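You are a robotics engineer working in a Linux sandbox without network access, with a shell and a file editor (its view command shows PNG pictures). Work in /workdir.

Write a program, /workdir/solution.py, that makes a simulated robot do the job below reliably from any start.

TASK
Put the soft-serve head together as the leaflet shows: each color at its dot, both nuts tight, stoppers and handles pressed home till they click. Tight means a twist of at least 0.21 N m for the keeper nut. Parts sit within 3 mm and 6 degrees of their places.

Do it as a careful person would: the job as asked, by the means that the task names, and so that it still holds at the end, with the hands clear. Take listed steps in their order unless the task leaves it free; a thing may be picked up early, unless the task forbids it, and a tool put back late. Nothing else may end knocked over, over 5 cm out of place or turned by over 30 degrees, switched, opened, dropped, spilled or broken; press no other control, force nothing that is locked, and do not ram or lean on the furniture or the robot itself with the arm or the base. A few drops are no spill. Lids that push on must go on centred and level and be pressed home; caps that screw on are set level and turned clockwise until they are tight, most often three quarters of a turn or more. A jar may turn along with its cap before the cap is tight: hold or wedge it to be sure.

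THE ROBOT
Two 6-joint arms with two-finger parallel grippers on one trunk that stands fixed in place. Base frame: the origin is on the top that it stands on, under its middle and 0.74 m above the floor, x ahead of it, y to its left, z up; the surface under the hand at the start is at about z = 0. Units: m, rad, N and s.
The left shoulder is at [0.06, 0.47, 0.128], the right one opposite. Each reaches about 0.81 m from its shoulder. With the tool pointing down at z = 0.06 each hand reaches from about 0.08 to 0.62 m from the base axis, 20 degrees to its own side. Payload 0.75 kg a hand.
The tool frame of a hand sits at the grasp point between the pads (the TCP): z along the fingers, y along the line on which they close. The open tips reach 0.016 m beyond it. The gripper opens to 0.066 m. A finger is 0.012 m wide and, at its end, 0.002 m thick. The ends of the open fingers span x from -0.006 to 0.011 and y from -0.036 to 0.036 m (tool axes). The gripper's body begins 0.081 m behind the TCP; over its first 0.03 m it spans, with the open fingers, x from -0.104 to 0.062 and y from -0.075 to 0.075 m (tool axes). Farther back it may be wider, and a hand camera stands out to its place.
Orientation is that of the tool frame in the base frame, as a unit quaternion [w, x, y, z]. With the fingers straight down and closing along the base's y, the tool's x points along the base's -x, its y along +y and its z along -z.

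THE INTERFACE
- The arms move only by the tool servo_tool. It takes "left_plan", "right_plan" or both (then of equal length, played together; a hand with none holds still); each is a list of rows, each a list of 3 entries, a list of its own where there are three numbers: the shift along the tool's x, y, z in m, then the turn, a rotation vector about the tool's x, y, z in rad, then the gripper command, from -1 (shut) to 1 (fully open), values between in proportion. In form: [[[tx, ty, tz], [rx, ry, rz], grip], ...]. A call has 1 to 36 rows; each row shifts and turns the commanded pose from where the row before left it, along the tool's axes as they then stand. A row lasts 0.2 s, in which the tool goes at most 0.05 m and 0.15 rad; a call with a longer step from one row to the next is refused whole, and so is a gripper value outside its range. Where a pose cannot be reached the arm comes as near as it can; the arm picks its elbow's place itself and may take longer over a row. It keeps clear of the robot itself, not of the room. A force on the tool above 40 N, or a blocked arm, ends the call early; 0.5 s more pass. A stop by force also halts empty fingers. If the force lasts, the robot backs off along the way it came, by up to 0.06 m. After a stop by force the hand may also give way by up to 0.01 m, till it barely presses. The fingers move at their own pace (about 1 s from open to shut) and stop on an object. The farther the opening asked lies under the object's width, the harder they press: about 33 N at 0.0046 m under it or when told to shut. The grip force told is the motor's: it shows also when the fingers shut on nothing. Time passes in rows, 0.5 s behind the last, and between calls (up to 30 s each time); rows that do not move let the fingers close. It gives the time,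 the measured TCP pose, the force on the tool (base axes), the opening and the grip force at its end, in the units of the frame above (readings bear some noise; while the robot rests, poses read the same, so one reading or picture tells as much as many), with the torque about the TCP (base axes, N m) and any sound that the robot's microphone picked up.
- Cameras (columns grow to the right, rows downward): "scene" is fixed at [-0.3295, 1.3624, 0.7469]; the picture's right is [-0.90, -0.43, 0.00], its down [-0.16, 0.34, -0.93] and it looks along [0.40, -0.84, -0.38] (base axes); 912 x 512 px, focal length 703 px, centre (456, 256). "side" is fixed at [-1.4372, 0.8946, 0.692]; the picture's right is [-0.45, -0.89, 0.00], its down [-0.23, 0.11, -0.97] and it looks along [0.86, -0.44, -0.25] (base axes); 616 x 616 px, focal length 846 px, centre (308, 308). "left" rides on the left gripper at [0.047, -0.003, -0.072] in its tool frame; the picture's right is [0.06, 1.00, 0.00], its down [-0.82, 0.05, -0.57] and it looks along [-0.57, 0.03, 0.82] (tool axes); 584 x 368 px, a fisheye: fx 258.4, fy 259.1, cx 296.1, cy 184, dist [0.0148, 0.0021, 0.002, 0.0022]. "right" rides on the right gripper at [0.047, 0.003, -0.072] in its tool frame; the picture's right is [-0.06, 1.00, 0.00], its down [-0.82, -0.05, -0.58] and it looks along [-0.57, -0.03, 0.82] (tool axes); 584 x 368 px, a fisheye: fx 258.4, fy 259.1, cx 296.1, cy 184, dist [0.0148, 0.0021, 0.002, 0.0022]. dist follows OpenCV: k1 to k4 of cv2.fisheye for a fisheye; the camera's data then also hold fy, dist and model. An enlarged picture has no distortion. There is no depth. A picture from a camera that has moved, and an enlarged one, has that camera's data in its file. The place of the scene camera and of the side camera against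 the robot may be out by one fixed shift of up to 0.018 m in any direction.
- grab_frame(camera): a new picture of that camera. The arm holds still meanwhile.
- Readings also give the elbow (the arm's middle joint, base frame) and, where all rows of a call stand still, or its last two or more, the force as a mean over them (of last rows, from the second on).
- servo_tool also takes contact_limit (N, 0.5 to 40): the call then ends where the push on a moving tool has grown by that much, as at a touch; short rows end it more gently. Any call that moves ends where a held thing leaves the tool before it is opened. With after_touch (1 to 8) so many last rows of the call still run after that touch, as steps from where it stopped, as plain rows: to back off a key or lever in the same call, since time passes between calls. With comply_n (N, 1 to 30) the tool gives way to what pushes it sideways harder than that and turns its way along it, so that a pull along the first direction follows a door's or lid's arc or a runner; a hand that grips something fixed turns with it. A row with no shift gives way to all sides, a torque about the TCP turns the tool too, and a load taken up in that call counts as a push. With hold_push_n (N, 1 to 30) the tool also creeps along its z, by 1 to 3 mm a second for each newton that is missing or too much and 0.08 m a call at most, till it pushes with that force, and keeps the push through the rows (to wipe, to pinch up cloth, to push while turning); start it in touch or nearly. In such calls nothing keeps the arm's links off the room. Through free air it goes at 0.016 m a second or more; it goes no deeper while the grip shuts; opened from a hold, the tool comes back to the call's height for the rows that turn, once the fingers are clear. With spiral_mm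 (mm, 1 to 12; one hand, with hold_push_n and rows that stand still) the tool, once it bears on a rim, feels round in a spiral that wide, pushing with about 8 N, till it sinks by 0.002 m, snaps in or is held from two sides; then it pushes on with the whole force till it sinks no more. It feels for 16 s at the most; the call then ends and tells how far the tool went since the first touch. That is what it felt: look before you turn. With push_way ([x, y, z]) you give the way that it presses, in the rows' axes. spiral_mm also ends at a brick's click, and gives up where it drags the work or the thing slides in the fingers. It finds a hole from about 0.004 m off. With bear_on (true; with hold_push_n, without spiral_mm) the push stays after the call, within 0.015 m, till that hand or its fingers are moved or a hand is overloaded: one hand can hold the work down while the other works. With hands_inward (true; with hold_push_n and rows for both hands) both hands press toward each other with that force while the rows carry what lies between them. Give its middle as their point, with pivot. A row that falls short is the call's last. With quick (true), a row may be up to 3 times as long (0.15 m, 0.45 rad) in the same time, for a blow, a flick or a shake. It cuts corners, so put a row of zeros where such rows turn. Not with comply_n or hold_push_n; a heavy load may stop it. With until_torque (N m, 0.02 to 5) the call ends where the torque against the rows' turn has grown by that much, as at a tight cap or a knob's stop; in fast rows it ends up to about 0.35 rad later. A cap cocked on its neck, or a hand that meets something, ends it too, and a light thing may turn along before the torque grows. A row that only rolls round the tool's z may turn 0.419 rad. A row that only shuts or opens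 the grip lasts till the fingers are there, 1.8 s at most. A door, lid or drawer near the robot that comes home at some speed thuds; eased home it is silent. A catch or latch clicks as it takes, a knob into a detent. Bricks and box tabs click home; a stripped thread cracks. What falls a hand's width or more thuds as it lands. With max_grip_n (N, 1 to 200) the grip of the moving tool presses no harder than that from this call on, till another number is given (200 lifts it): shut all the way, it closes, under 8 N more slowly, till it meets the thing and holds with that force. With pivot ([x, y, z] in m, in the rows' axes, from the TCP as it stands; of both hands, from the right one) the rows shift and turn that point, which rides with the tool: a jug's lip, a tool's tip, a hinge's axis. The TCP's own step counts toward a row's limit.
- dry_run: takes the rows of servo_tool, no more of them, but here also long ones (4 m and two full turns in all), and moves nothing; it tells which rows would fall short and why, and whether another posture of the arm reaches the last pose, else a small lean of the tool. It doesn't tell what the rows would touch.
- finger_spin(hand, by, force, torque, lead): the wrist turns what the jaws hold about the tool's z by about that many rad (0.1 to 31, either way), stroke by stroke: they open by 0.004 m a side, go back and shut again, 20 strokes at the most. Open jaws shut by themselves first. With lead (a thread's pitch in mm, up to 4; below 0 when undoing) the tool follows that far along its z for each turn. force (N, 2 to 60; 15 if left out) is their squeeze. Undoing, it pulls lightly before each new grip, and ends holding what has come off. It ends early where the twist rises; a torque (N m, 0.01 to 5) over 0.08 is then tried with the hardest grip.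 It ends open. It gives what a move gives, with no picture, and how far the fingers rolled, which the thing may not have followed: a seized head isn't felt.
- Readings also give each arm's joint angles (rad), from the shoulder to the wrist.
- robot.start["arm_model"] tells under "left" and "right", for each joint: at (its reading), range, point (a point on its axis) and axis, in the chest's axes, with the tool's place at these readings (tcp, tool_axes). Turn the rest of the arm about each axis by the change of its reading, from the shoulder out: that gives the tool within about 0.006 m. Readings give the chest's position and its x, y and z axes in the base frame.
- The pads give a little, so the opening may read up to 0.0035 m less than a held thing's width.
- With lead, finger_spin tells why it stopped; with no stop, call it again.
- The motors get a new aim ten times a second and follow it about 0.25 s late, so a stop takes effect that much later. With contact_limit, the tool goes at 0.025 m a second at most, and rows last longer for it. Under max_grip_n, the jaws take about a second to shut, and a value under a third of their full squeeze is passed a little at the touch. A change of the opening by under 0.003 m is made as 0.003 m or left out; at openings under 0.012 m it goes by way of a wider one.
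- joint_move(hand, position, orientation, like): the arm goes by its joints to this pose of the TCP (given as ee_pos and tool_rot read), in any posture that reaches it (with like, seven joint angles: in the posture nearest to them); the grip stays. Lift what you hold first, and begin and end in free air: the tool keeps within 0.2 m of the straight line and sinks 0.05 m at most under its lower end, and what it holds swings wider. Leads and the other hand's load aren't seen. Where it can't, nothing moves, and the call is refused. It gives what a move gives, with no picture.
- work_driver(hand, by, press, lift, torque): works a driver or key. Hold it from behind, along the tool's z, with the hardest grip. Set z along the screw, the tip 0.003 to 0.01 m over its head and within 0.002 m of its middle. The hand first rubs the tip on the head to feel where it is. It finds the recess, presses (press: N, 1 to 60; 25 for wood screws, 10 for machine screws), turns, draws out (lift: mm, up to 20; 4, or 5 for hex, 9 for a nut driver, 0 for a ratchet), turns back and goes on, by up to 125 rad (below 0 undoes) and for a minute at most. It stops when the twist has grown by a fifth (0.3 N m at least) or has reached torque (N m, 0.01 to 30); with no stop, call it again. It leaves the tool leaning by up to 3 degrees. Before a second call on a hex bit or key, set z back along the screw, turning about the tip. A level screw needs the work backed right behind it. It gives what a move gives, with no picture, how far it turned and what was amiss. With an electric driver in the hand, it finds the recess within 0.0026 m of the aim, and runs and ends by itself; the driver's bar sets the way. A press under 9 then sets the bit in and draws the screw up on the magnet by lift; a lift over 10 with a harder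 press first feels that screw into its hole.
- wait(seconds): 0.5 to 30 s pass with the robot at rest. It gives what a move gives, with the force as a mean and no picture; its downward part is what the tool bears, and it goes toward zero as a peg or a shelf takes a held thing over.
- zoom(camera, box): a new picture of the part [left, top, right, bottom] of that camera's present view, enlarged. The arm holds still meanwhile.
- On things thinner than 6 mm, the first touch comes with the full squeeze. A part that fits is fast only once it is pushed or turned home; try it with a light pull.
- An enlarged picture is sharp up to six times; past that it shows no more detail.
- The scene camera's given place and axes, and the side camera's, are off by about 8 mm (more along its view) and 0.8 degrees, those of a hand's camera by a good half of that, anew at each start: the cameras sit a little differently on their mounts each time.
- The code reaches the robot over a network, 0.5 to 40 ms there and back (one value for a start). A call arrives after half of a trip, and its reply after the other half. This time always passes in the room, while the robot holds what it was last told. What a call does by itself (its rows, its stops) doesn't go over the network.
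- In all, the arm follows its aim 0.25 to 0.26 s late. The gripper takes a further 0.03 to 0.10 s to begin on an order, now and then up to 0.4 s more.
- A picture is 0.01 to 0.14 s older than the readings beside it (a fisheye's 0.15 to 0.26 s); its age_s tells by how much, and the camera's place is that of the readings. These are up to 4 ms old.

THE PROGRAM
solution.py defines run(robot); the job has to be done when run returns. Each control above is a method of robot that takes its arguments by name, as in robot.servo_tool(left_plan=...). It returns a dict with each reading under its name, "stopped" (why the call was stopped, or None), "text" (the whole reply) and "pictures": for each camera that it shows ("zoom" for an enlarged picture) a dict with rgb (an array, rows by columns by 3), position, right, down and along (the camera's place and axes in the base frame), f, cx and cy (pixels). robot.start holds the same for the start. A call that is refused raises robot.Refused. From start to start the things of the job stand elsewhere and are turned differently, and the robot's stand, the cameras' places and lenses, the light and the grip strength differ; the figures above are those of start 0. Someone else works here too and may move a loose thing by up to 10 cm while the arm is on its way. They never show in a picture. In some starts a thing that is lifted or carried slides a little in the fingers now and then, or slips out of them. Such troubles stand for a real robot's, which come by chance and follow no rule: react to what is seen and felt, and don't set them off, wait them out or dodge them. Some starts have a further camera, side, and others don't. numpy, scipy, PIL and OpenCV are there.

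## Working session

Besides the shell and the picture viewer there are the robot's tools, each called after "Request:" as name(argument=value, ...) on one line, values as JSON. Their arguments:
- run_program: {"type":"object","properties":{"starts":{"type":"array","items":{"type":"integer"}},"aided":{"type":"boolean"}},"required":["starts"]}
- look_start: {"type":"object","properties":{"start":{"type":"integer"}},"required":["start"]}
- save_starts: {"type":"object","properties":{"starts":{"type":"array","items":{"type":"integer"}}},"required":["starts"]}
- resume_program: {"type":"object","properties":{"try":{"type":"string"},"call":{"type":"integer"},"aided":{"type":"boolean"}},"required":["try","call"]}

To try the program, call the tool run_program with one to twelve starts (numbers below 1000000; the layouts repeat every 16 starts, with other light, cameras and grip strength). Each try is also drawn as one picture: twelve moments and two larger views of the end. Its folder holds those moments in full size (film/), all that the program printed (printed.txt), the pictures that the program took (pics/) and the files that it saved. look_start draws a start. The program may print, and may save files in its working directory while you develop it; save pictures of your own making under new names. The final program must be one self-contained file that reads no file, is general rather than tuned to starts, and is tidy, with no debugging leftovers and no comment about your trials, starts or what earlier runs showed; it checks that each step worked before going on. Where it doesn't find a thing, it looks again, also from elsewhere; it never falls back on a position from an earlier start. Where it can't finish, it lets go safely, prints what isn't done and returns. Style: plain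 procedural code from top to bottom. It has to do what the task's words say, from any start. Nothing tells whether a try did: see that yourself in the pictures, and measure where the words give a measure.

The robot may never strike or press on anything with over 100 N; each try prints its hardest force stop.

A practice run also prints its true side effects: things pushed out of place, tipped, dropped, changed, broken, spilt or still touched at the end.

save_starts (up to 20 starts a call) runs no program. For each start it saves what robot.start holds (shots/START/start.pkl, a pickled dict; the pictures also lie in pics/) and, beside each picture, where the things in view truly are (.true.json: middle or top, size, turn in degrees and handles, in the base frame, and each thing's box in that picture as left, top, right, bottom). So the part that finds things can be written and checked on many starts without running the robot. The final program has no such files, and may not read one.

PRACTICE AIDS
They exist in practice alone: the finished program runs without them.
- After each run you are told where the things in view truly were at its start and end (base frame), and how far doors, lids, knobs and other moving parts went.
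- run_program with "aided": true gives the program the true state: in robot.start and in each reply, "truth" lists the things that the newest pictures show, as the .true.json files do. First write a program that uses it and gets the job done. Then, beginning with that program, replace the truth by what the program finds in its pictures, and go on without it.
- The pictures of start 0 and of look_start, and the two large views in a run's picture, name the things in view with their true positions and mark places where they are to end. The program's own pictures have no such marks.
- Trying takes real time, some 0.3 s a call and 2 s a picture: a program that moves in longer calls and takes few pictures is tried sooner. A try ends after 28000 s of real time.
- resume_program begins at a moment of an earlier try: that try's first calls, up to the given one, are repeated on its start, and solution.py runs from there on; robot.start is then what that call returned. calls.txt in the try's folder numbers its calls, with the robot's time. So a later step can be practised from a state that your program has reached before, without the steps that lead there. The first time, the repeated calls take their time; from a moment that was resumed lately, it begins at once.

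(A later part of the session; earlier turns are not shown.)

```bash
cd /workdir; cat src/00_header.py src/10_geometry.py src/15_solids.py
```

```text
"""Puts the soft-serve head together in the leaflet's order: stoppers, valves, springs, bar, nuts, handles."""
from contextlib import suppress
from itertools import permutations, product
from types import SimpleNamespace

import cv2
import numpy as np
from numpy.linalg import inv, norm
from scipy.optimize import least_squares
from scipy.spatial.transform import Rotation

X, Y, Z = np.eye(3)

# The arms
SIDE = {'left': 1, 'right': -1}
UPPER_ARM, FOREARM, HAND_LENGTH, ELBOW_BEND = 0.30585, 0.3, 0.1997, 0.19595
JOINT_LOW = np.array([-2.6, -1.5, 0.38, -2.2, 0.25, -2.98])
JOINT_HIGH = np.array([2.6, 1.15, 2.85, 2.2, 2.12, 2.98])
STIFFNESS = np.array([70, 290, 330, 63, 120, 8])  # N m per rad
OPEN = 0.066
# The hand behind its fingers, in the tool's frame: rail, camera, mount (two blocks) and wrist, each with the radius of its corners
HAND_BLOCKS = (((-0.022, -0.076, -0.094), (0.022, 0.076, -0.064), 0.015), ((0.036, -0.016, -0.11), (0.066, 0.016, -0.068), 0.015),
               ((-0.106, -0.028, -0.13), (-0.02, 0.028, -0.098), 0.016), ((-0.124, -0.028, -0.16), (-0.06, 0.028, -0.118), 0.018),
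               ((-0.04, -0.04, -0.24), (0.04, 0.04, -0.09), 0.04))
# How uncertain each arm is at the start: joint zeros, base shift, camera shift and camera turn
ERROR_SIZE = np.array([0.01] * 3 + [0.04] * 3 + [0.002] * 3 + [0.004] * 3 + [0.007] * 3)
WIDE = [110, 0, 480, 190]  # the part of a hand camera's view that the fingers leave free

# The head, in its own frame: origin on the table under the middle bore, x to the rear
HEAD_TOP, LEDGE_TOP, SHOULDER_TOP, STUD_TOP = 0.110, 0.100, 0.142, 0.164
BORES = (0.048, 0.0, -0.048)
STUDS = (0.098, -0.098)
PORTS = ((0.048, 0.062), (0.048, -0.062))
# For each kind of part: how high its foot is when it is home, and where it first meets what it goes into or onto
SEAT = {'stopper': 0.08, 'valve': 0.05, 'spring': 0.112, 'bar': SHOULDER_TOP, 'nut': 0.15, 'handle': 0.1645}
MOUTH = {'stopper': LEDGE_TOP, 'valve': HEAD_TOP, 'spring': 0.178, 'bar': 0.178, 'nut': STUD_TOP, 'handle': 0.178}
# How far above its seat a part may come to rest and count as in, and the offsets (ahead, aside) tried where it doesn't
PLAY = {'stopper': 0.008, 'valve': 0.012, 'spring': 0.012, 'bar': 0.008, 'nut': 0.009, 'handle': 0.006}
OFFSETS = 0.0015 * np.array([(0, 0), (0, 0), (1, 0), (-1, 0), (0, 1), (0, -1), (2.2, 0), (-2.2, 0)])
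FASTENED = ('stopper', 'nut', 'handle')
TOUCH, TIGHT = 6.5, 0.42  # readings in N and N m, which include the joints' friction

# The boards on either side: half width, and pegs and sockets as x, y, radius and top
BOARD_TOP = 0.008
BOARDS = {'left': (0.09, [(0.042, y, 0.018, 0.028) for y in (-0.056, 0, 0.056)] + [(-0.042, y, 0.005, 0.02) for y in (-0.056, 0, 0.056)]),
          'right': (0.10, [(0.042, y, 0.005, 0.02) for y in (-0.06, 0, 0.06)] + [(-0.042, y, 0.01, 0.029) for y in (0.024, 0.072)]
                    + [(-0.042, y, 0.003, 0.018) for y in (-0.024, -0.072)])}
LEAFLET_LEAN = 0.628
BAR_REST = 0.014

# The round parts, from the bottom up: height and radius in mm, and the tint of the band that begins there
PROFILES = {
    'stopper': ((0, 0, 'white'), (0, 4.5, 'white'), (1.5, 6, 'white'), (9.2, 6, 'black'), (10.8, 6, 'white'), (20, 6, 'own'),
                (20, 9, 'own'), (38, 9, 'own'), (40, 7, 'own'), (40, 0, '')),
    'valve': ((0, 0, 'white'), (0, 12, 'white'), (2, 14, 'white'), (54, 14, 'own'), (61, 14, 'own'), (62, 13, 'own'),
              (62, 6, 'own'), (126, 6, 'own'), (128, 4, 'own'), (128, 0, '')),
    'spring': ((0, 0, 'own'), (0, 11, 'own'), (29, 11, 'own'), (29, 0, '')),
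    'nut': ((0, 0, 'hole'), (0, 4.3, 'own'), (0, 9.5, 'own'), (4, 9.5, 'own'), (4, 13.1, 'own'), (20, 13.1, 'own'),
            (20, 4.3, 'hole'), (20, 0, '')),
    'handle': ((0, 0, ''), (0, 6.2, 'metal'), (0, 9.7, 'metal'), (14, 9.7, 'own'), (14, 9.45, 'own'), (52, 13, 'own'),
               (62, 13, 'own'), (67, 9, 'own'), (67, 0, '')),
}
VALVE_RINGS = (0.01, 0.046)
TINT_RANK = ('', 'metal', 'white', 'own', 'black', 'hole')  # an edge between two tints is known by the later one
# Ranges of hue, in degrees, and of saturation
COLOURS = {'red': (-12, 11, 0.42, 2), 'brown': (9, 72, 0.19, 0.63), 'yellow': (38, 68, 0.55, 2), 'blue': (190, 235, 0.36, 2),
           'green': (105, 155, 0.28, 2)}

FLAVOURS = ('brown', 'blue', 'yellow')
# How like a part a thing has to look: beyond doubt, at the least, and half hidden in its seat
SURE_LIKENESS = {'stopper': 0.6, 'valve': 0.65, 'spring': 0.55, 'bar': 0.65, 'nut': 1.15, 'handle': 0.7}
LEAST_LIKENESS = {'stopper': 0.5, 'valve': 0.55, 'spring': 0.45, 'bar': 0.5, 'nut': 0.85, 'handle': 0.55}
SEATED_LIKENESS = {'stopper': 0.3, 'valve': 0.2, 'spring': 0.25, 'bar': 0.23, 'nut': 0.55, 'handle': 0.28}

# Where parts are held, at which angles to their axis, and how far they are lifted before they travel
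GRASP_HEIGHT = {'stopper': 0.031, 'valve': 0.112, 'spring': 0.016, 'bar': 0.004, 'nut': 0.013, 'handle': 0.055}
OTHER_HEIGHTS = {'stopper': (0.008,), 'valve': (0.012, 0.04, 0.08), 'handle': (0.008, 0.032), 'spring': (0.007, 0.023), 'bar': (), 'nut': ()}
GRASP_ANGLES = {kind: (0, 15, 25, 35, 45, 52, 60, 75, 90, 110, 135, -15, -30, -45, -60, -75, -90, -110, -135) for kind in PROFILES}
GRASP_ANGLES['bar'] = (0, 10, 20, 27, 35, 42, -10, -20, -30)
# How far the fingertips reach past that place, the gap beside each open finger, and what that costs
GRASP_DEPTHS = ((0.014, 0.005, 0), (0.009, 0.005, 0.12), (0.005, 0.005, 0.22), (0.0025, 0.0025, 1.6))
LIFT = 0.04
TURNING_HEIGHT = 0.025  # of the TCP over a nut's seat
# The angles at which parts may be held while they are fitted, each with a cost that is high where the camera sees them badly
FITTING_ANGLES = {'stopper': ((-68, 2), (-10, 2), (0, 0), (68, 0)), 'handle': ((-68, 2), (-10, 2), (0, 0), (68, 0)),
                  'valve': ((-68, 1.5), (-15, 1.2), (0, 0.4), (15, 0), (25, 0), (68, 0.7)), 'nut': ((-22, 1.2), (-3, 0), (3, 0), (22, 0.8)),
                  'spring': ((-68, 0.3), (-10, 0.3), (0, 0), (68, 0)), 'bar': ((-45, 0.3), (-10, 0.3), (0, 0), (55, 0))}

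# The stretch of table that is searched, cell by cell
CELL = 0.002
TABLE_X, TABLE_Y = np.meshgrid(np.arange(-0.06, 0.72, CELL), np.arange(-0.62, 0.68, CELL), indexing='ij')
TABLE_BACK = 0.6

arms = {}
world = SimpleNamespace()
rng = np.random.default_rng(0)


class Setback(Exception):
    """A step didn't go as planned."""


# ---------------------------------------------------------------- geometry

def unit(v):
    return v / (np.linalg.norm(v, axis=-1, keepdims=True) + 1e-12)


def turn(rotvec):
    """Rotation matrices of rotation vectors, with any leading dimensions."""
    rotvec = np.array(rotvec, float)
    return Rotation.from_rotvec(rotvec.reshape(-1, 3)).as_matrix().reshape(rotvec.shape + (3,))


def about(axis, angle):
    return turn(np.multiply.outer(angle, axis))


def frame(rot=np.eye(3), at=(0.0, 0.0, 0.0)):
    rot, at = np.asarray(rot, float), np.asarray(at, float)
    out = np.zeros(np.broadcast_shapes(rot.shape[:-2], at.shape[:-1]) + (4, 4))
    out[..., :3, :3], out[..., :3, 3], out[..., 3, 3] = rot, at, 1.0
    return out


def shifted(pose, by):
    return frame(at=by) @ pose


def from_vector(v):
    v = np.asarray(v, float)
    return frame(turn(v[..., 3:]), v[..., :3])


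def to_vector(pose):
    rotvec = Rotation.from_matrix(pose[..., :3, :3].reshape(-1, 3, 3)).as_rotvec()
    return np.concatenate([pose[..., :3, 3], rotvec.reshape(pose.shape[:-2] + (3,))], -1)


def place(pose, points):
    """Points given in a frame (or in many frames), in that frame's parent."""
    return np.asarray(points, float) @ np.swapaxes(pose[..., :3, :3], -1, -2) + pose[..., None, :3, 3]


def spot(pose, point):
    return pose[..., :3, :3] @ np.asarray(point, float) + pose[..., :3, 3]


def upright(x, y, z=0.0, yaw=0.0):
    return frame(about(Z, yaw), np.stack(np.broadcast_arrays(x, y, z), -1))


def hand_pose(at, heading, lean):
    """Fingers down and leaning toward a heading; a positive lean lowers the camera's side."""
    return frame(about(Z, heading) @ about(Y, np.pi - np.asarray(lean, float)), at)


def grid(*axes):
    return [a.ravel() for a in np.meshgrid(*axes, indexing='ij')]


# ---------------------------------------------------------------- kinematics

def other_hand(hand):
    return 'left' if hand == 'right' else 'right'


def parking_pose(hand):
    return hand_pose([0.27, 0.51 * SIDE[hand], 0.36], 0.15 * SIDE[hand], 0.0)


def shoulder(hand):
    return np.array([0.06, 0.47 * SIDE[hand], 0.128])


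def arm_points(hand, q):
    """Elbow, wrist and tool pose at joint angles q (any leading dimensions)."""
    base = about(Z, q[..., 0])
    elbow = shoulder(hand) + UPPER_ARM * (base @ about(Y, q[..., 1] + ELBOW_BEND))[..., 2]
    rot = base @ about(Y, q[..., 1] + q[..., 2])
    wrist = elbow + FOREARM * rot[..., 2]
    rot = rot @ about(Z, q[..., 3]) @ about(Y, q[..., 4]) @ about(Z, q[..., 5])
    return elbow, wrist, frame(rot, wrist + HAND_LENGTH * rot[..., 2])


def forward(hand, q):
    return arm_points(hand, q)[2]


def inverse(hand, pose):
    """Joint angles, elbow up, for tool poses; beyond reach the arm is stretched toward them."""
    w = pose[..., :3, 3] - HAND_LENGTH * pose[..., :3, 2] - shoulder(hand)
    d = np.linalg.norm(w, axis=-1)
    pitch = np.arctan2(np.hypot(w[..., 0], w[..., 1]), w[..., 2])
    upper = pitch - np.arccos(np.clip((UPPER_ARM**2 + d * d - FOREARM**2) / (2 * UPPER_ARM * d), -1, 1))
    fore = pitch + np.arccos(np.clip((FOREARM**2 + d * d - UPPER_ARM**2) / (2 * FOREARM * d), -1, 1))
    waist = np.arctan2(w[..., 1], w[..., 0])
    r = np.swapaxes(about(Z, waist) @ about(Y, fore), -1, -2) @ pose[..., :3, :3]
    return np.stack([waist, upper - ELBOW_BEND, fore - upper + ELBOW_BEND, np.arctan2(r[..., 1, 2], r[..., 0, 2]),
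                     np.arccos(np.clip(r[..., 2, 2], -1, 1)), np.arctan2(r[..., 2, 1], -r[..., 2, 0])], -1)


def joint_room(q):
    """How far the nearest joint is from the end of its useful range; negative outside it."""
    return np.minimum(q - JOINT_LOW, JOINT_HIGH - q).min(-1)


def true_pose(hand, q, errors=None):
    """Where the tool really is when the motors read q."""
    errors = arms[hand].errors if errors is None else errors
    return shifted(forward(hand, q + errors[:6]), errors[6:9])


def joints_for(hand, pose):
    """What the motors read when the tool really is at this pose."""
    errors = arms[hand].errors
    return inverse(hand, shifted(pose, -errors[6:9])) - errors[:6]


# ---------------------------------------------------------------- solids

def box(pose, low, high):
    low, high = np.array(low), np.array(high)
    return pose @ frame(at=(low + high) / 2), (high - low) / 2, False


def rod(pose, x, y, bottom, top, radius):
    return pose @ frame(at=(x, y, (bottom + top) / 2)), np.array([radius, radius, (top - bottom) / 2]), True


def gap(solid, points):
    """Distances of points from a solid; negative inside it."""
    pose, half, is_round = solid
    d = np.abs((points - pose[:3, 3]) @ pose[:3, :3])
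    d = np.stack([np.hypot(d[..., 0], d[..., 1]), d[..., 2]], -1) - half[1:] if is_round else d - half
    return norm(np.maximum(d, 0), axis=-1) + np.minimum(d.max(-1), 0)


def skin(solid):
    """Points spread through a solid."""
    pose, half, is_round = solid
    points = np.stack(grid(*[np.linspace(-1, 1, 7)] * 3), 1)
    if is_round:
        points[:, :2] /= np.maximum(norm(points[:, :2], axis=1, keepdims=True), 1)
    return place(pose, points * half)


def in_sight(eyes, points, solids):
    """Whether no solid stands between eyes and points."""
    if not solids:
        return np.ones(np.broadcast_shapes(eyes.shape, points.shape)[:-1], bool)
    steps = np.geomspace(0.002, 0.2, 22).reshape((-1,) + (1,) * max(eyes.ndim, points.ndim))
    path = points + np.minimum(steps, norm(eyes - points, axis=-1, keepdims=True)) * unit(eyes - points)
    clear = np.ones(path.shape[1:-1], bool)
    for solid in solids:
        clear &= gap(solid, path).min(0) > -0.0005
    return clear


def profile_of(kind):
    """Heights and radii of a round part's corners."""
    return np.array([corner[:2] for corner in PROFILES[kind]]).T / 1000


def length(kind):
    return 0.008 if kind == 'bar' else PROFILES[kind][-1][0] / 1000


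def middle(part):
    return spot(part.pose, length(part.kind) / 2 * Z)


def part_solids(kind, pose):
    if kind == 'bar':
        return [box(pose, (-0.015, -0.112, 0), (0.015, 0.112, 0.008))]
    z, r = profile_of(kind)
    return [rod(pose, 0, 0, z[k], z[k + 1], max(r[k], r[k + 1])) for k in range(len(z) - 1) if z[k + 1] - z[k] > 0.0019]


def head_solids():
    head = world.head
    return ([box(head, (-0.028, -0.112, 0), (0.028, 0.112, HEAD_TOP)), box(head, (0.028, -0.112, 0), (0.066, 0.112, LEDGE_TOP)),
             box(head, (0.066, -0.096, 0.015), (0.082, 0.096, 0.096)), box(head, (-0.041, -0.13, 0), (0.079, 0.13, 0.004))]
            + [rod(head, 0, y, HEAD_TOP, SHOULDER_TOP, 0.009) for y in STUDS]
            + [rod(head, 0, y, SHOULDER_TOP, STUD_TOP, 0.004) for y in STUDS])


def robot_solids():
    """The arms' feet and the camera pole."""
    base = np.eye(4)
    solids = [rod(base, 0, 0, 0, 0.075, 0.055), rod(frame(about(Y, -0.4), 0.08 * Z), 0, 0, -0.03, 0.7, 0.04)]
    for hand in SIDE:
        x, y, _ = shoulder(hand)
        solids += [rod(base, x, y, 0, 0.012, 0.11), rod(base, x, y, 0, 0.17, 0.072), box(base, (-0.16, y - 0.06, 0), (x, y + 0.06, 0.07))]
    return solids


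def leaflet_solids(pose):
    """The leaflet leans back from its lower edge, where its frame lies."""
    return [box(pose @ frame(about(Y, LEAFLET_LEAN)), (0, -0.21, 0), (0.03, 0.21, 0.327)), box(pose, (0.05, -0.21, 0), (0.2, 0.21, 0.06))]


def board_solids(hand, pose):
    half, pegs = BOARDS[hand]
    return [box(pose, (-0.085, -half, 0), (0.085, half, BOARD_TOP))] + [rod(pose, x, y, 0, top, r) for x, y, r, top in pegs]


def rest_solids(pose):
    """The rest under the bar: two cross pieces and a low spine."""
    return [box(pose, (-0.022, y - 0.007, -BAR_REST), (0.022, y + 0.007, 0)) for y in (-0.07, 0.07)] + [box(pose, (-0.005, -0.07, -BAR_REST), (0.005, 0.07, -0.008))]


def widened(solid, by):
    pose, half, is_round = solid
    return pose, half + [by, by, 0], is_round


def finger_points(opening):
    """Corners and edge points of one finger and then the other, in the tool's frame."""
    z, across, outer = grid([0.016, 0.009, 0.002, -0.006, -0.016, -0.028, -0.042, -0.056], np.linspace(-1, 1, 5), [0, 1])
    one = np.stack([0.003 + across * (0.006 + 0.42 * (0.016 - z)), opening / 2 + outer * (0.002 + 0.3 * (0.016 - z)), z], 1)
    return np.stack([one, one * [1, -1, 1]])


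def link(start, end, radius):
    way = unit(end - start)
    return rod(frame(turn(unit(np.cross(Z, way)) * np.arccos(way[2])), start), 0, 0, -radius, norm(end - start) + radius, radius)


def arm_solids(hand, q):
    elbow, wrist, pose = arm_points(hand, q)
    return [link(shoulder(hand), elbow, 0.055), link(elbow, wrist, 0.04), box(pose, (-0.125, -0.08, -0.2), (0.065, 0.08, -0.06)),
            box(pose, (-0.03, -0.06, -0.06), (0.035, 0.06, 0.016))]


def fixed_solids():
    """All that is known to stand on the table, but for the loose parts."""
    return head_solids() + robot_solids() + [solid for solids in world.fixtures.values() for solid in solids]


def loose_solids(but=None):
    return [solid for part in world.parts if part is not but and part.pose is not None for solid in part_solids(part.kind, part.pose)]


def balls(low, high, radius):
    """Balls (x, y, z, radius) that fill a box."""
    axes = [np.linspace(a + radius, b - radius, int((b - a - 2 * radius) / (1.5 * radius) + 1.99)) for a, b in zip(low, high)]
    return np.stack(grid(*axes, [radius]), 1)


def rim(low, high):
    """Small balls along the edges of a box's top face."""
    x, y = grid(*[np.linspace(a, b, int((b - a) / 0.012) + 2) for a, b in zip(low[:2], high)])
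    edge = np.isin(x, (low[0], high[0])) | np.isin(y, (low[1], high[1]))
    return np.stack(np.broadcast_arrays(x[edge], y[edge], high[2], 0.002), 1)


def hand_balls(opening):
    """The hand in the tool's frame, from the fingertips up; all but the fingers has some room to spare."""
    fingers = finger_points(opening).swapaxes(0, 1).reshape(-1, 3)
    body = np.vstack([balls(*block) + [0, 0, 0, 0.004] for block in HAND_BLOCKS] + [rim(low, high) for low, high, _ in HAND_BLOCKS[:-1]])
    return np.vstack([np.c_[fingers, np.zeros(len(fingers))], body])


def part_balls(kind, pose):
    if kind == 'bar':
        local = balls((-0.015, -0.112, -0.002), (0.015, 0.112, 0.01), 0.006)
    else:
        heights = np.arange(0.006, length(kind) - 0.003, 0.007)
        local = np.stack([0 * heights, 0 * heights, heights, np.interp(heights, *profile_of(kind))], 1)
    return np.c_[place(pose, local[:, :3]), local[:, 3]]


def clearance(hand, q, shape, solids):
    """How near an arm, with this shape at its end, comes to the table, itself or a solid, for each row of joint angles."""
    elbow, wrist, poses = arm_points(hand, q)
    points, radii = place(poses, shape[:, :3]), shape[:, 3]
    upper, out = (elbow - shoulder(hand))[:, None], points - shoulder(hand)
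    own = norm(out - upper * np.clip((out * upper).sum(-1, keepdims=True) / UPPER_ARM ** 2, 0, 1), axis=-1) - 0.093
    least = (np.minimum(points[..., 2], own) - radii).min(1)
    forearm = np.linspace(elbow, wrist, 6, axis=1)
    for solid in solids:
        near = gap(solid, poses[:, :3, 3] - 0.08 * poses[:, :3, 2]) < 0.22
        if near.any():
            least[near] = np.minimum(least[near], (gap(solid, points[near]) - radii).min(1))
        if solid[1].max() > 0.1:
            least = np.minimum(least, gap(solid, forearm).min(1) - 0.045)
    return least


def obstacles(hand, but=None):
    """All that a hand has to keep off: the walls too, and the stores at the back unless a part has to be fetched from there."""
    base, other = np.eye(4), other_hand(hand)
    room = [box(base, (world.head[0, 3] + 0.41, -1, 0), (1, 1, 1)), box(base, (-1, -1, 0), (1, -0.66, 1))]
    stores = [] if world.at_back else [box(base, (TABLE_BACK, -1, 0), (1, 1, 0.08))]
    return room + stores + world.unsearched + fixed_solids() + loose_solids(but) + arm_solids(other, joints_for(other, parking_pose(other)))
```

```bash
cd /workdir; cat src/20_motion.py src/30_camera.py
```

```text
# ---------------------------------------------------------------- moving

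def note(reply):
    """Keeps the readings of a reply; a click means that the held part has gone home."""
    clicked = any('snap' in line or 'click' in line for line in reply['text'].splitlines() if line.startswith('heard'))
    for hand, arm in arms.items():
        w, x, y, z = reply[hand + '_tool_rot']
        arm.read = frame(Rotation.from_quat([x, y, z, w]).as_matrix(), reply[hand + '_ee_pos'])
        arm.q = inverse(hand, arm.read)
        arm.width = reply[hand + '_width']
        arm.force = np.array(reply.get(hand + '_mean force', reply[hand + '_contact_force']))
        arm.torque = np.array(reply[hand + '_wrist_torque'])
        if clicked and arm.part is not None and arm.part.kind != 'nut':
            arm.part.fast = True
    return reply


def tool(hand):
    return true_pose(hand, arms[hand].q)


def play(hand, poses, **options):
    """Sends the commanded pose through poses (as the motors read them), one row each; False if a torque limit ended it."""
    arm = arms[hand]
    for first in range(0, len(poses), 36):
        chunk = np.array([arm.command, *poses[first:first + 36]])
        grip = float(np.clip(2 * arm.opening / OPEN - 1, -1, 1))
        rows = [[step[:3].tolist(), step[3:].tolist(), grip] for step in to_vector(inv(chunk[:-1]) @ chunk[1:])]
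        reply = note(world.robot.servo_tool(**{hand + '_plan': rows}, **options))
        arm.command = arm.read if reply['stopped'] else chunk[-1]
        arm.astray |= bool(reply['stopped']) or 'out of reach' in reply['text']
        if reply['stopped'] and 'until_torque' in options and 'torque' in reply['stopped']:
            return False
        if reply['stopped'] or (arm.part is not None and arm.opening == 0 and not still_holds(hand)):
            raise Setback(reply['stopped'] or 'the part has slipped out')
        if np.abs((inverse(hand, arm.command) - arm.q) * [1, 1, 0.6, 1, 1, 1]).max() > 0.24:
            arm.command, arm.astray = arm.read, True
            raise Setback('the arm fell short')
    return True


def still_holds(hand):
    return arms[hand].width > 0.6 * arms[hand].held_width


def straight(start, end, step=0.04):
    shift, spin = end[:3, 3] - start[:3, 3], to_vector(inv(start) @ end)[3:]
    count = int(max(1, np.ceil(norm(shift) / step), np.ceil(norm(spin) / 0.14)))
    part = np.arange(1, count + 1)[:, None] / count
    return list(frame(start[:3, :3] @ turn(part * spin), start[:3, 3] + part * shift))


def joint_rows(hand, route):
    """Tool poses, a row apart, along straight lines in joint space."""
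    rows = []
    for a, b in zip(route, route[1:]):
        fine = forward(hand, np.linspace(a, b, 41))
        steps = to_vector(inv(fine[:-1]) @ fine[1:])
        cost = np.maximum(norm(steps[:, :3], axis=1) / 0.044, norm(steps[:, 3:], axis=1) / 0.135)
        along = np.r_[0, np.cumsum(cost + 1e-9)]
        part = np.interp(np.linspace(0, along[-1], int(along[-1]) + 2)[1:], along, np.linspace(0, 1, 41))
        rows += list(forward(hand, a + part[:, None] * (b - a)))
    return rows


def follow(hand, pose, step=0.03, rest=0):
    """Takes the tool along a straight line to a true pose, allowing for how far it now trails its command."""
    arm = arms[hand]
    end = forward(hand, joints_for(hand, pose) + inverse(hand, arm.command) - arm.q)
    play(hand, straight(arm.command, end, step) + [end] * rest)


def nudge(hand, by, step):
    play(hand, straight(arms[hand].command, shifted(arms[hand].command, by), step))


def above(hand, pose, height):
    """A tool pose, raised by a height or by as much of it as the arm reaches."""
    poses = shifted(pose, np.linspace(height, 0, 25)[:, None] * Z)
    reached = np.flatnonzero(joint_room(joints_for(hand, poses)) > -0.04)
    return poses[reached[0] if len(reached) else -1]


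def rise(hand, height):
    follow(hand, above(hand, tool(hand), height), step=0.012, rest=2)


def roll(hand, by, step, **options):
    count = int(abs(by) / step) + 1
    return play(hand, arms[hand].command @ frame(about(Z, np.linspace(0, by, count + 1)[1:])), **options)


def set_fingers(hand, opening):
    arms[hand].opening = opening
    play(hand, [arms[hand].command])


def go_by_joints(hand, pose):
    """Takes an arm that is in free air to a pose, elbow up, whatever its posture and its last command are."""
    x, y, z, w = Rotation.from_matrix(pose[:3, :3]).as_quat().tolist()
    like = np.insert(inverse(hand, pose) * [-SIDE[hand], 1, 1, -SIDE[hand], 1, -SIDE[hand]], 2, 0.0)
    note(world.robot.joint_move(hand=hand, position=pose[:3, 3].tolist(), orientation=[w, x, y, z], like=like.tolist()))
    arms[hand].command, arms[hand].astray = pose, False


def swing(hand, route, rest=0):
    """Takes the arm through joint angles."""
    rows = joint_rows(hand, [inverse(hand, arms[hand].command), *route])
    arms[hand].parked = False
    play(hand, rows + rows[-1:] * rest)


def carried_shape(hand):
    arm = arms[hand]
    shape = hand_balls(max(arm.width, arm.opening))
    shape = np.vstack([shape[:160].reshape(8, 5, 4, 4)[:, ::2].reshape(-1, 4), shape[160:]])
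    return shape if arm.part is None else np.vstack([shape, part_balls(arm.part.kind, arm.held)])


def well_inside(q):
    """Joint angles kept off the ends of their ranges, and off the stretched arm."""
    return np.clip(q, JOINT_LOW + [0.1, 0.1, 0.2, 0.1, 0.1, 0.05], JOINT_HIGH - 0.05)


def grow_route(ends, is_free):
    """Lets random paths grow, mostly upward, from both ends of a route till two of them can be joined."""
    trees = [[ends[0]]], [[ends[1]]]
    for k in range(500):
        own, others = trees[k % 2], trees[1 - k % 2]
        path = own[int(len(own) * rng.random() ** 2)]
        q = well_inside(path[-1] + rng.uniform(0.2, 1) * rng.normal([0, -0.3, 0.15, 0, 0, 0], [0.15, 0.15, 0.25, 0.25, 0.3, 0.4]))
        if is_free([path[-1], q]):
            own.append(path + [q])
            mate = others[rng.integers(len(others))]
            if is_free([q, mate[-1]]):
                return (own[-1] + mate[::-1])[::1 - 2 * (k % 2)]
    return None


def find_route(hand, goal):
    """Joint angles to pass through to a goal, well clear of everything; None if there is no such way."""
    shape, solids = carried_shape(hand), obstacles(hand, arms[hand].part)
    ends = np.array([arms[hand].q, goal])
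    ends_at, ends_clear = forward(hand, ends), clearance(hand, ends + arms[hand].errors[:6], shape, solids)

    def is_free(route):
        q = np.vstack([np.linspace(a, b, int(np.abs((b - a) * [60, 60, 45, 25, 25, 15]).max()) + 2) for a, b in zip(route, route[1:])])
        away = norm(forward(hand, q)[:, None, :3, 3] - ends_at[:, :3, 3], axis=2)
        wanted = np.minimum((np.minimum(ends_clear, 0.012) - 0.003 + 0.25 * away).min(1), 0.028)
        return all(np.all(clearance(hand, q[k::4] + arms[hand].errors[:6], shape, solids) > wanted[k::4]) for k in range(min(4, len(q))))

    def raised(pose, height, inward):
        at = pose[:3, 3] + (shoulder(hand) - pose[:3, 3]) * [inward, inward, 0]
        return well_inside(inverse(hand, frame(pose[:3, :3], [at[0], at[1], max(at[2], height)])))

    routes = [ends]
    for height, inward in zip(*grid((0.14, 0.22, 0.28, 0.34), (0, 0.1, 0.25))):
        first, last = (raised(pose, height, inward) for pose in ends_at)
        routes += [[ends[0], first, goal], [ends[0], last, goal], [ends[0], first, last, goal]]
    route = next(filter(is_free, routes), None)
    route = grow_route(ends, is_free) if route is None else route
    return None if route is None else route[1:]


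def travel(hand, goal, rest=0):
    """Takes an arm to joint angles, with the other one out of the way."""
    if not arms[other_hand(hand)].parked:
        park(other_hand(hand))
    move_freely(hand, goal, rest)


def move_freely(hand, goal, rest=0):
    if arms[hand].astray:
        go_by_joints(hand, forward(hand, np.clip(arms[hand].q, JOINT_LOW, JOINT_HIGH)))
    route = find_route(hand, goal)
    if route is None:
        raise Setback('no free way for the arm')
    swing(hand, route, rest)


def park(hand):
    move_freely(hand, joints_for(hand, parking_pose(hand)))
    arms[hand].parked = True


# ---------------------------------------------------------------- pictures

def camera_mount(hand, errors=None):
    errors = arms[hand].errors if errors is None else errors
    return arms[hand].mount @ from_vector(errors[9:15])


def camera(hand):
    return tool(hand) @ camera_mount(hand)


def camera_of(view):
    return true_pose(view.hand, view.q) @ camera_mount(view.hand)


def snap(hand, box=WIDE):
    """An undistorted picture of a part of a hand camera's view."""
    picture = world.robot.zoom(camera=hand, box=[float(edge) for edge in box])['pictures']['zoom']
    view = SimpleNamespace(hand=hand, q=arms[hand].q, width=arms[hand].width, rgb=picture['rgb'], f=picture['f'],
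                           centre=np.array([picture['cx'], picture['cy']]) - 0.5)
    view.smooth = cv2.GaussianBlur(view.rgb.astype(np.float32), (0, 0), 0.8)
    view.camera = camera_of(view)
    return view


def snap_at(hand, points, margin):
    """An enlarged picture that holds these points and a margin (in m) around them."""
    lens = arms[hand].lens
    local = place(inv(camera(hand)), points)
    off_axis = np.arccos(unit(local)[:, 2:])
    pixels = np.array([lens['cx'], lens['cy']]) + lens['f'] * off_axis * unit(local[:, :2])
    pad = max(margin * lens['f'] / norm(local, axis=1).min(), 30)
    size = np.array(lens['rgb'].shape[1::-1])
    low, high = np.clip(pixels.min(0) - pad, 0, size - 40), np.clip(pixels.max(0) + pad, 40, size)
    return snap(hand, [*low, *high])


def project(view, points, camera=None):
    camera = view.camera if camera is None else camera
    local = (points - camera[:3, 3]) @ camera[:3, :3]
    return view.centre + view.f * local[..., :2] / np.maximum(local[..., 2:], 1e-3)


def pixels_per_mm(view, point):
    return view.f / (1000 * max((point - view.camera[:3, 3]) @ view.camera[:3, 2], 0.03))


def rays(view, pixels):
    local = (np.asarray(pixels, float) - view.centre) / view.f
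    return unit(np.concatenate([local, np.ones_like(local[..., :1])], -1)) @ view.camera[:3, :3].T


def on_level(view, pixels, height):
    way = rays(view, pixels)
    return view.camera[:3, 3] + way * (height - view.camera[2, 3]) / np.minimum(way[..., 2:], -1e-3)


def sample(image, pixels, outside=np.nan):
    """Interpolated values of a float image at a two-dimensional array of pixels."""
    pixels = np.clip(pixels, -9, 9999).astype(np.float32)
    return cv2.remap(image, pixels[..., 0], pixels[..., 1], cv2.INTER_LINEAR, borderValue=(outside,) * 3)


def edge_pixels(view, pose, points, tangents, outward):
    """Where a thing's edge points show in a picture, and the outward normals there."""
    pixels, ahead, beyond = project(view, place(pose, [points, points + 1e-4 * tangents, points + 1e-4 * outward]))
    normals = unit(ahead - pixels)[:, ::-1] * [1, -1]
    return pixels, normals * np.where(((beyond - pixels) * normals).sum(1, keepdims=True) < 0, -1, 1)


def find_edges(view, pixels, normals, reach, signed):
    """The strongest edge within reach of each pixel along its normal; signed edges go from bright to dark."""
    steps = np.arange(-reach - 1.5, reach + 1.6, 0.5)
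    profile = sample(view.smooth, pixels[:, None] + steps[:, None] * normals[:, None])
    change = np.nan_to_num(profile[:, :-4] - profile[:, 4:])
    strength = change.mean(2) if signed else norm(change, axis=2) / np.sqrt(3)
    best, each = strength[:, 1:-1].argmax(1) + 1, np.arange(len(pixels))
    before, peak, after = (strength[each, best + k] for k in (-1, 0, 1))
    offset = steps[2:-2][best] + 0.25 * np.clip((before - after) / (before - 2 * peak + after - 1e-6), -2, 2)
    return pixels + offset[:, None] * normals, (peak > 7) & (peak >= before) & (peak >= after)


def fit_outline(views, outline, pose, spread, reaches, signed=False):
    """Moves a pose till its outline lies on the pictures' edges. Also gives the share of points that found an edge.

    outline(view, pose) gives points, tangents and outward normals in the thing's own frame, and spread is how far
    each of the six coordinates may be off. Every picture but the last may be out by a fraction of a millimetre.
    """
    slack = [0.5 * pixels_per_mm(view, pose[:3, 3]) for view in views[:-1]] + [1e-3]
    start, pull = pose, 1 / np.square(np.r_[spread, np.repeat(slack, 2)])
    step = np.zeros(len(pull))
    for reach in reaches:
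        found, count = [], 0
        for k, view in enumerate(views):
            points, tangents, outward = outline(view, pose)
            pixels, normals = edge_pixels(view, pose, points, tangents, outward)
            keep = np.all((pixels > 2) & (pixels < len(view.rgb) - 3), axis=1)
            if keep.any():
                edges, good = find_edges(view, pixels[keep] + step[6 + 2 * k:8 + 2 * k], normals[keep], reach, signed)
                found.append((k, points[keep][good], edges[good], normals[keep][good]))
                count += keep.sum()

        def misses(step):
            moved = start @ from_vector(step[:6])
            return np.concatenate([np.zeros(0)] + [
                ((project(views[k], place(moved, points)) + step[6 + 2 * k:8 + 2 * k] - edges) * normals).sum(1)
                for k, points, edges, normals in found])

        for _ in range(4):
            miss = misses(step)
            slope = np.stack([(misses(step + 1e-6 * way) - miss) / 1e-6 for way in np.eye(len(step))], 1)
            weight = 1 / (1 + (miss / (0.2 * reach)) ** 2) / (0.5 * reach) ** 2
            step = step - np.linalg.solve(slope.T * weight @ slope + np.diag(pull), slope.T @ (weight * miss) + pull * step)
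        pose = start @ from_vector(step[:6])
    return pose, (np.abs(misses(step)) < 0.4 * reaches[-1]).sum() / max(count, 20)


def circle_outline(centre, radius, count):
    """A level circle whose normals point to its middle."""
    angle = np.arange(count) * 2 * np.pi / count
    radial = np.stack([np.cos(angle), np.sin(angle), 0 * angle], 1)
    return np.stack([centre + radius * radial, np.cross(Z, radial), -radial])


def line_outline(start, end, outward, count):
    points = np.array(start) + np.linspace(0.04, 0.96, count)[:, None] * np.subtract(end, start)
    return np.stack(np.broadcast_arrays(points, unit(np.subtract(end, start)), outward))


# ---------------------------------------------------------------- the head, and calibration on it

def head_outline(view, pose):
    pieces = [circle_outline([0, y, HEAD_TOP], 0.0144, 30) for y in BORES]
    pieces += [circle_outline([x, y, LEDGE_TOP], 0.0063, 16) for x, y in PORTS]
    for side in (1, -1):
        y = 0.112 * side
        pieces += [line_outline([-0.028, y, HEAD_TOP], [0.028, y, HEAD_TOP], side * Y, 12),
                   line_outline([0.033, y, LEDGE_TOP], [0.066, y, LEDGE_TOP], side * Y, 8)]
    for x, z in ((-0.028, HEAD_TOP), (0.028, HEAD_TOP), (0.066, LEDGE_TOP)):
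        pieces.append(line_outline([x, -0.112, z], [x, 0.112, z], np.sign(x) * X, 30))
    return np.concatenate(pieces, 1)


def match_head(view):
    """The head's rough pose, from a template of its white top with the dark bores."""
    cell = 0.002
    x, y = np.meshgrid(np.arange(0.05, 0.68, cell), np.arange(-0.42, 0.42, cell), indexing='ij')
    top = sample(view.smooth.min(2), project(view, np.stack([x, y, 0 * x + HEAD_TOP], -1)), 100.0)
    a, b = np.meshgrid(*[np.arange(-65, 66) * cell] * 2, indexing='ij')
    best = (-1, None)
    for yaw in np.radians(np.arange(-45, 46, 3)):
        u, v = a * np.cos(yaw) + b * np.sin(yaw), b * np.cos(yaw) - a * np.sin(yaw)
        holes = np.any([np.hypot(u, v - y) < 0.0144 for y in BORES], 0)
        white = (np.abs(u - 0.019) < 0.047) & (np.abs(v) < 0.112) & ~holes
        template = np.zeros(a.shape)
        for region, weight in ((white, 1), (holes, -0.6), ((np.abs(u - 0.025) < 0.053) & (np.abs(v) < 0.124) & ~white & ~holes, -0.4)):
            template[region] = weight / region.sum()
        score = cv2.filter2D(top, -1, template.astype(np.float32))
        at = np.unravel_index(score.argmax(), score.shape)
        if score[at] > best[0]:
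            best = (score[at], upright(x[at], y[at], 0, yaw))
    return best[1]


def sight_head(view, guesses):
    """Measures the head's pose in a picture and keeps it for the calibration."""
    spread = [0.03] * 3 + [0.1] * 3
    pose, share = max((fit_outline([view], head_outline, guess, spread, (10, 7, 5, 3, 2, 2), signed=True)
                       for guess in guesses), key=lambda fit: fit[1])
    if share < 0.55:
        return False
    world.sightings.append((view.hand, view.q, inv(view.camera) @ pose))
    return True


def calibrate():
    """Finds the head's pose and both arms' errors that explain all sightings of the head."""
    def unpack(x):
        return upright(x[0], x[1], 0, x[2]), dict(zip(SIDE, x[3:].reshape(2, -1) * ERROR_SIZE))

    def misses(x):
        head, errors = unpack(x)
        out = [x[3:]]
        for hand in SIDE:
            mine = [sighting for sighting in world.sightings if sighting[0] == hand]
            if mine:
                q, seen = np.array([s[1] for s in mine]), np.array([s[2] for s in mine])
                top = frame(at=HEAD_TOP * Z)
                miss = to_vector(inv(head @ top) @ true_pose(hand, q, errors[hand]) @ camera_mount(hand, errors[hand]) @ seen @ top)
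                out.append((miss / [0.0003, 0.0003, 0.0004, 0.003, 0.003, 0.0015]).ravel())
        return np.concatenate(out)

    yaw = np.arctan2(world.head[1, 0], world.head[0, 0])
    start = np.r_[world.head[:2, 3], yaw, np.concatenate([arms[hand].errors / ERROR_SIZE for hand in SIDE])]
    world.head, errors = unpack(least_squares(misses, start, loss='soft_l1', f_scale=2.0, x_scale='jac').x)
    for hand in SIDE:
        arms[hand].errors = errors[hand]


def viewing_poses(target, distance, heading, lean, roll):
    """Tool poses whose camera has the target in the free part of its view."""
    rot = hand_pose(np.zeros(3), heading, lean)[..., :3, :3] @ about(Z, roll)
    sight = rot @ unit(np.array([-0.15, 0, 1]))
    return frame(rot, target - np.asarray(distance)[..., None] * sight - rot @ [0.047, 0, -0.072])


def heading_to(hand, point):
    away = np.asarray(point)[:2] - shoulder(hand)[:2]
    return np.arctan2(away[1], away[0])


def learn_arm(hand):
    """Looks at the head from very different postures, to learn where the tool and its camera really are."""
    greys = [np.full((1, 3), 128.0)]
    for distance, aside, lean, roll in ((0.33, 0.0, 0.6, 0.0), (0.24, -0.5, 0.45, 1.2), (0.22, 0.0, 0.35, 2.5),
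                                        (0.22, 0.7, 0.7, 1.0), (0.20, 0.0, 0.3, -0.2), (0.22, -0.7, 0.7, -1.0),
                                        (0.23, 0.0, 0.4, -2.5), (0.30, 0.4, 0.9, -0.9)):
        target = spot(world.head, [0.015, 0, HEAD_TOP])
        poses = viewing_poses(target, distance, heading_to(hand, target) + aside, lean + np.arange(0, 0.5, 0.05), roll)
        q = joints_for(hand, poses)
        usable = np.flatnonzero((joint_room(q) > 0.05) & (poses[:, 2, 3] > 0.205))
        if len(usable):
            swing(hand, [q[usable[0]]], rest=2)
            view = snap(hand)
            pixels = view.smooth[:300:6, ::6].reshape(-1, 3)
            greys.append(pixels[(pixels.min(1) > 60) & (pixels.max(1) < 235) & (pixels.min(1) > 0.7 * pixels.max(1))])
            known = sum(sighting[0] == hand for sighting in world.sightings) > 3
            if (known and sight_head(view, [world.head])) or sight_head(view, [match_head(view), world.head]):
                calibrate()
    greys = np.vstack(greys)
    arms[hand].grey = np.median(greys / greys.mean(1, keepdims=True), 0).astype(np.float32)
    return sum(sighting[0] == hand for sighting in world.sightings) >= 4


def begin(robot):
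    world.robot, world.sightings, world.head = robot, [], upright(0.34, 0.02)
    world.fixtures, world.parts, world.examined, world.unsearched, world.at_back = {}, [], {}, [], False
    for hand in SIDE:
        arms[hand] = SimpleNamespace(errors=np.zeros(len(ERROR_SIZE)), opening=OPEN, lens=robot.start['pictures'][hand],
                                     part=None, held=None, parked=False, astray=False)
    note(robot.start)
    for arm in arms.values():
        axes = np.array([arm.lens[key] for key in ('right', 'down', 'along')]).T
        arm.mount = inv(arm.read) @ frame(Rotation.from_matrix(axes).as_matrix(), arm.lens['position'])
        arm.command = arm.read
```

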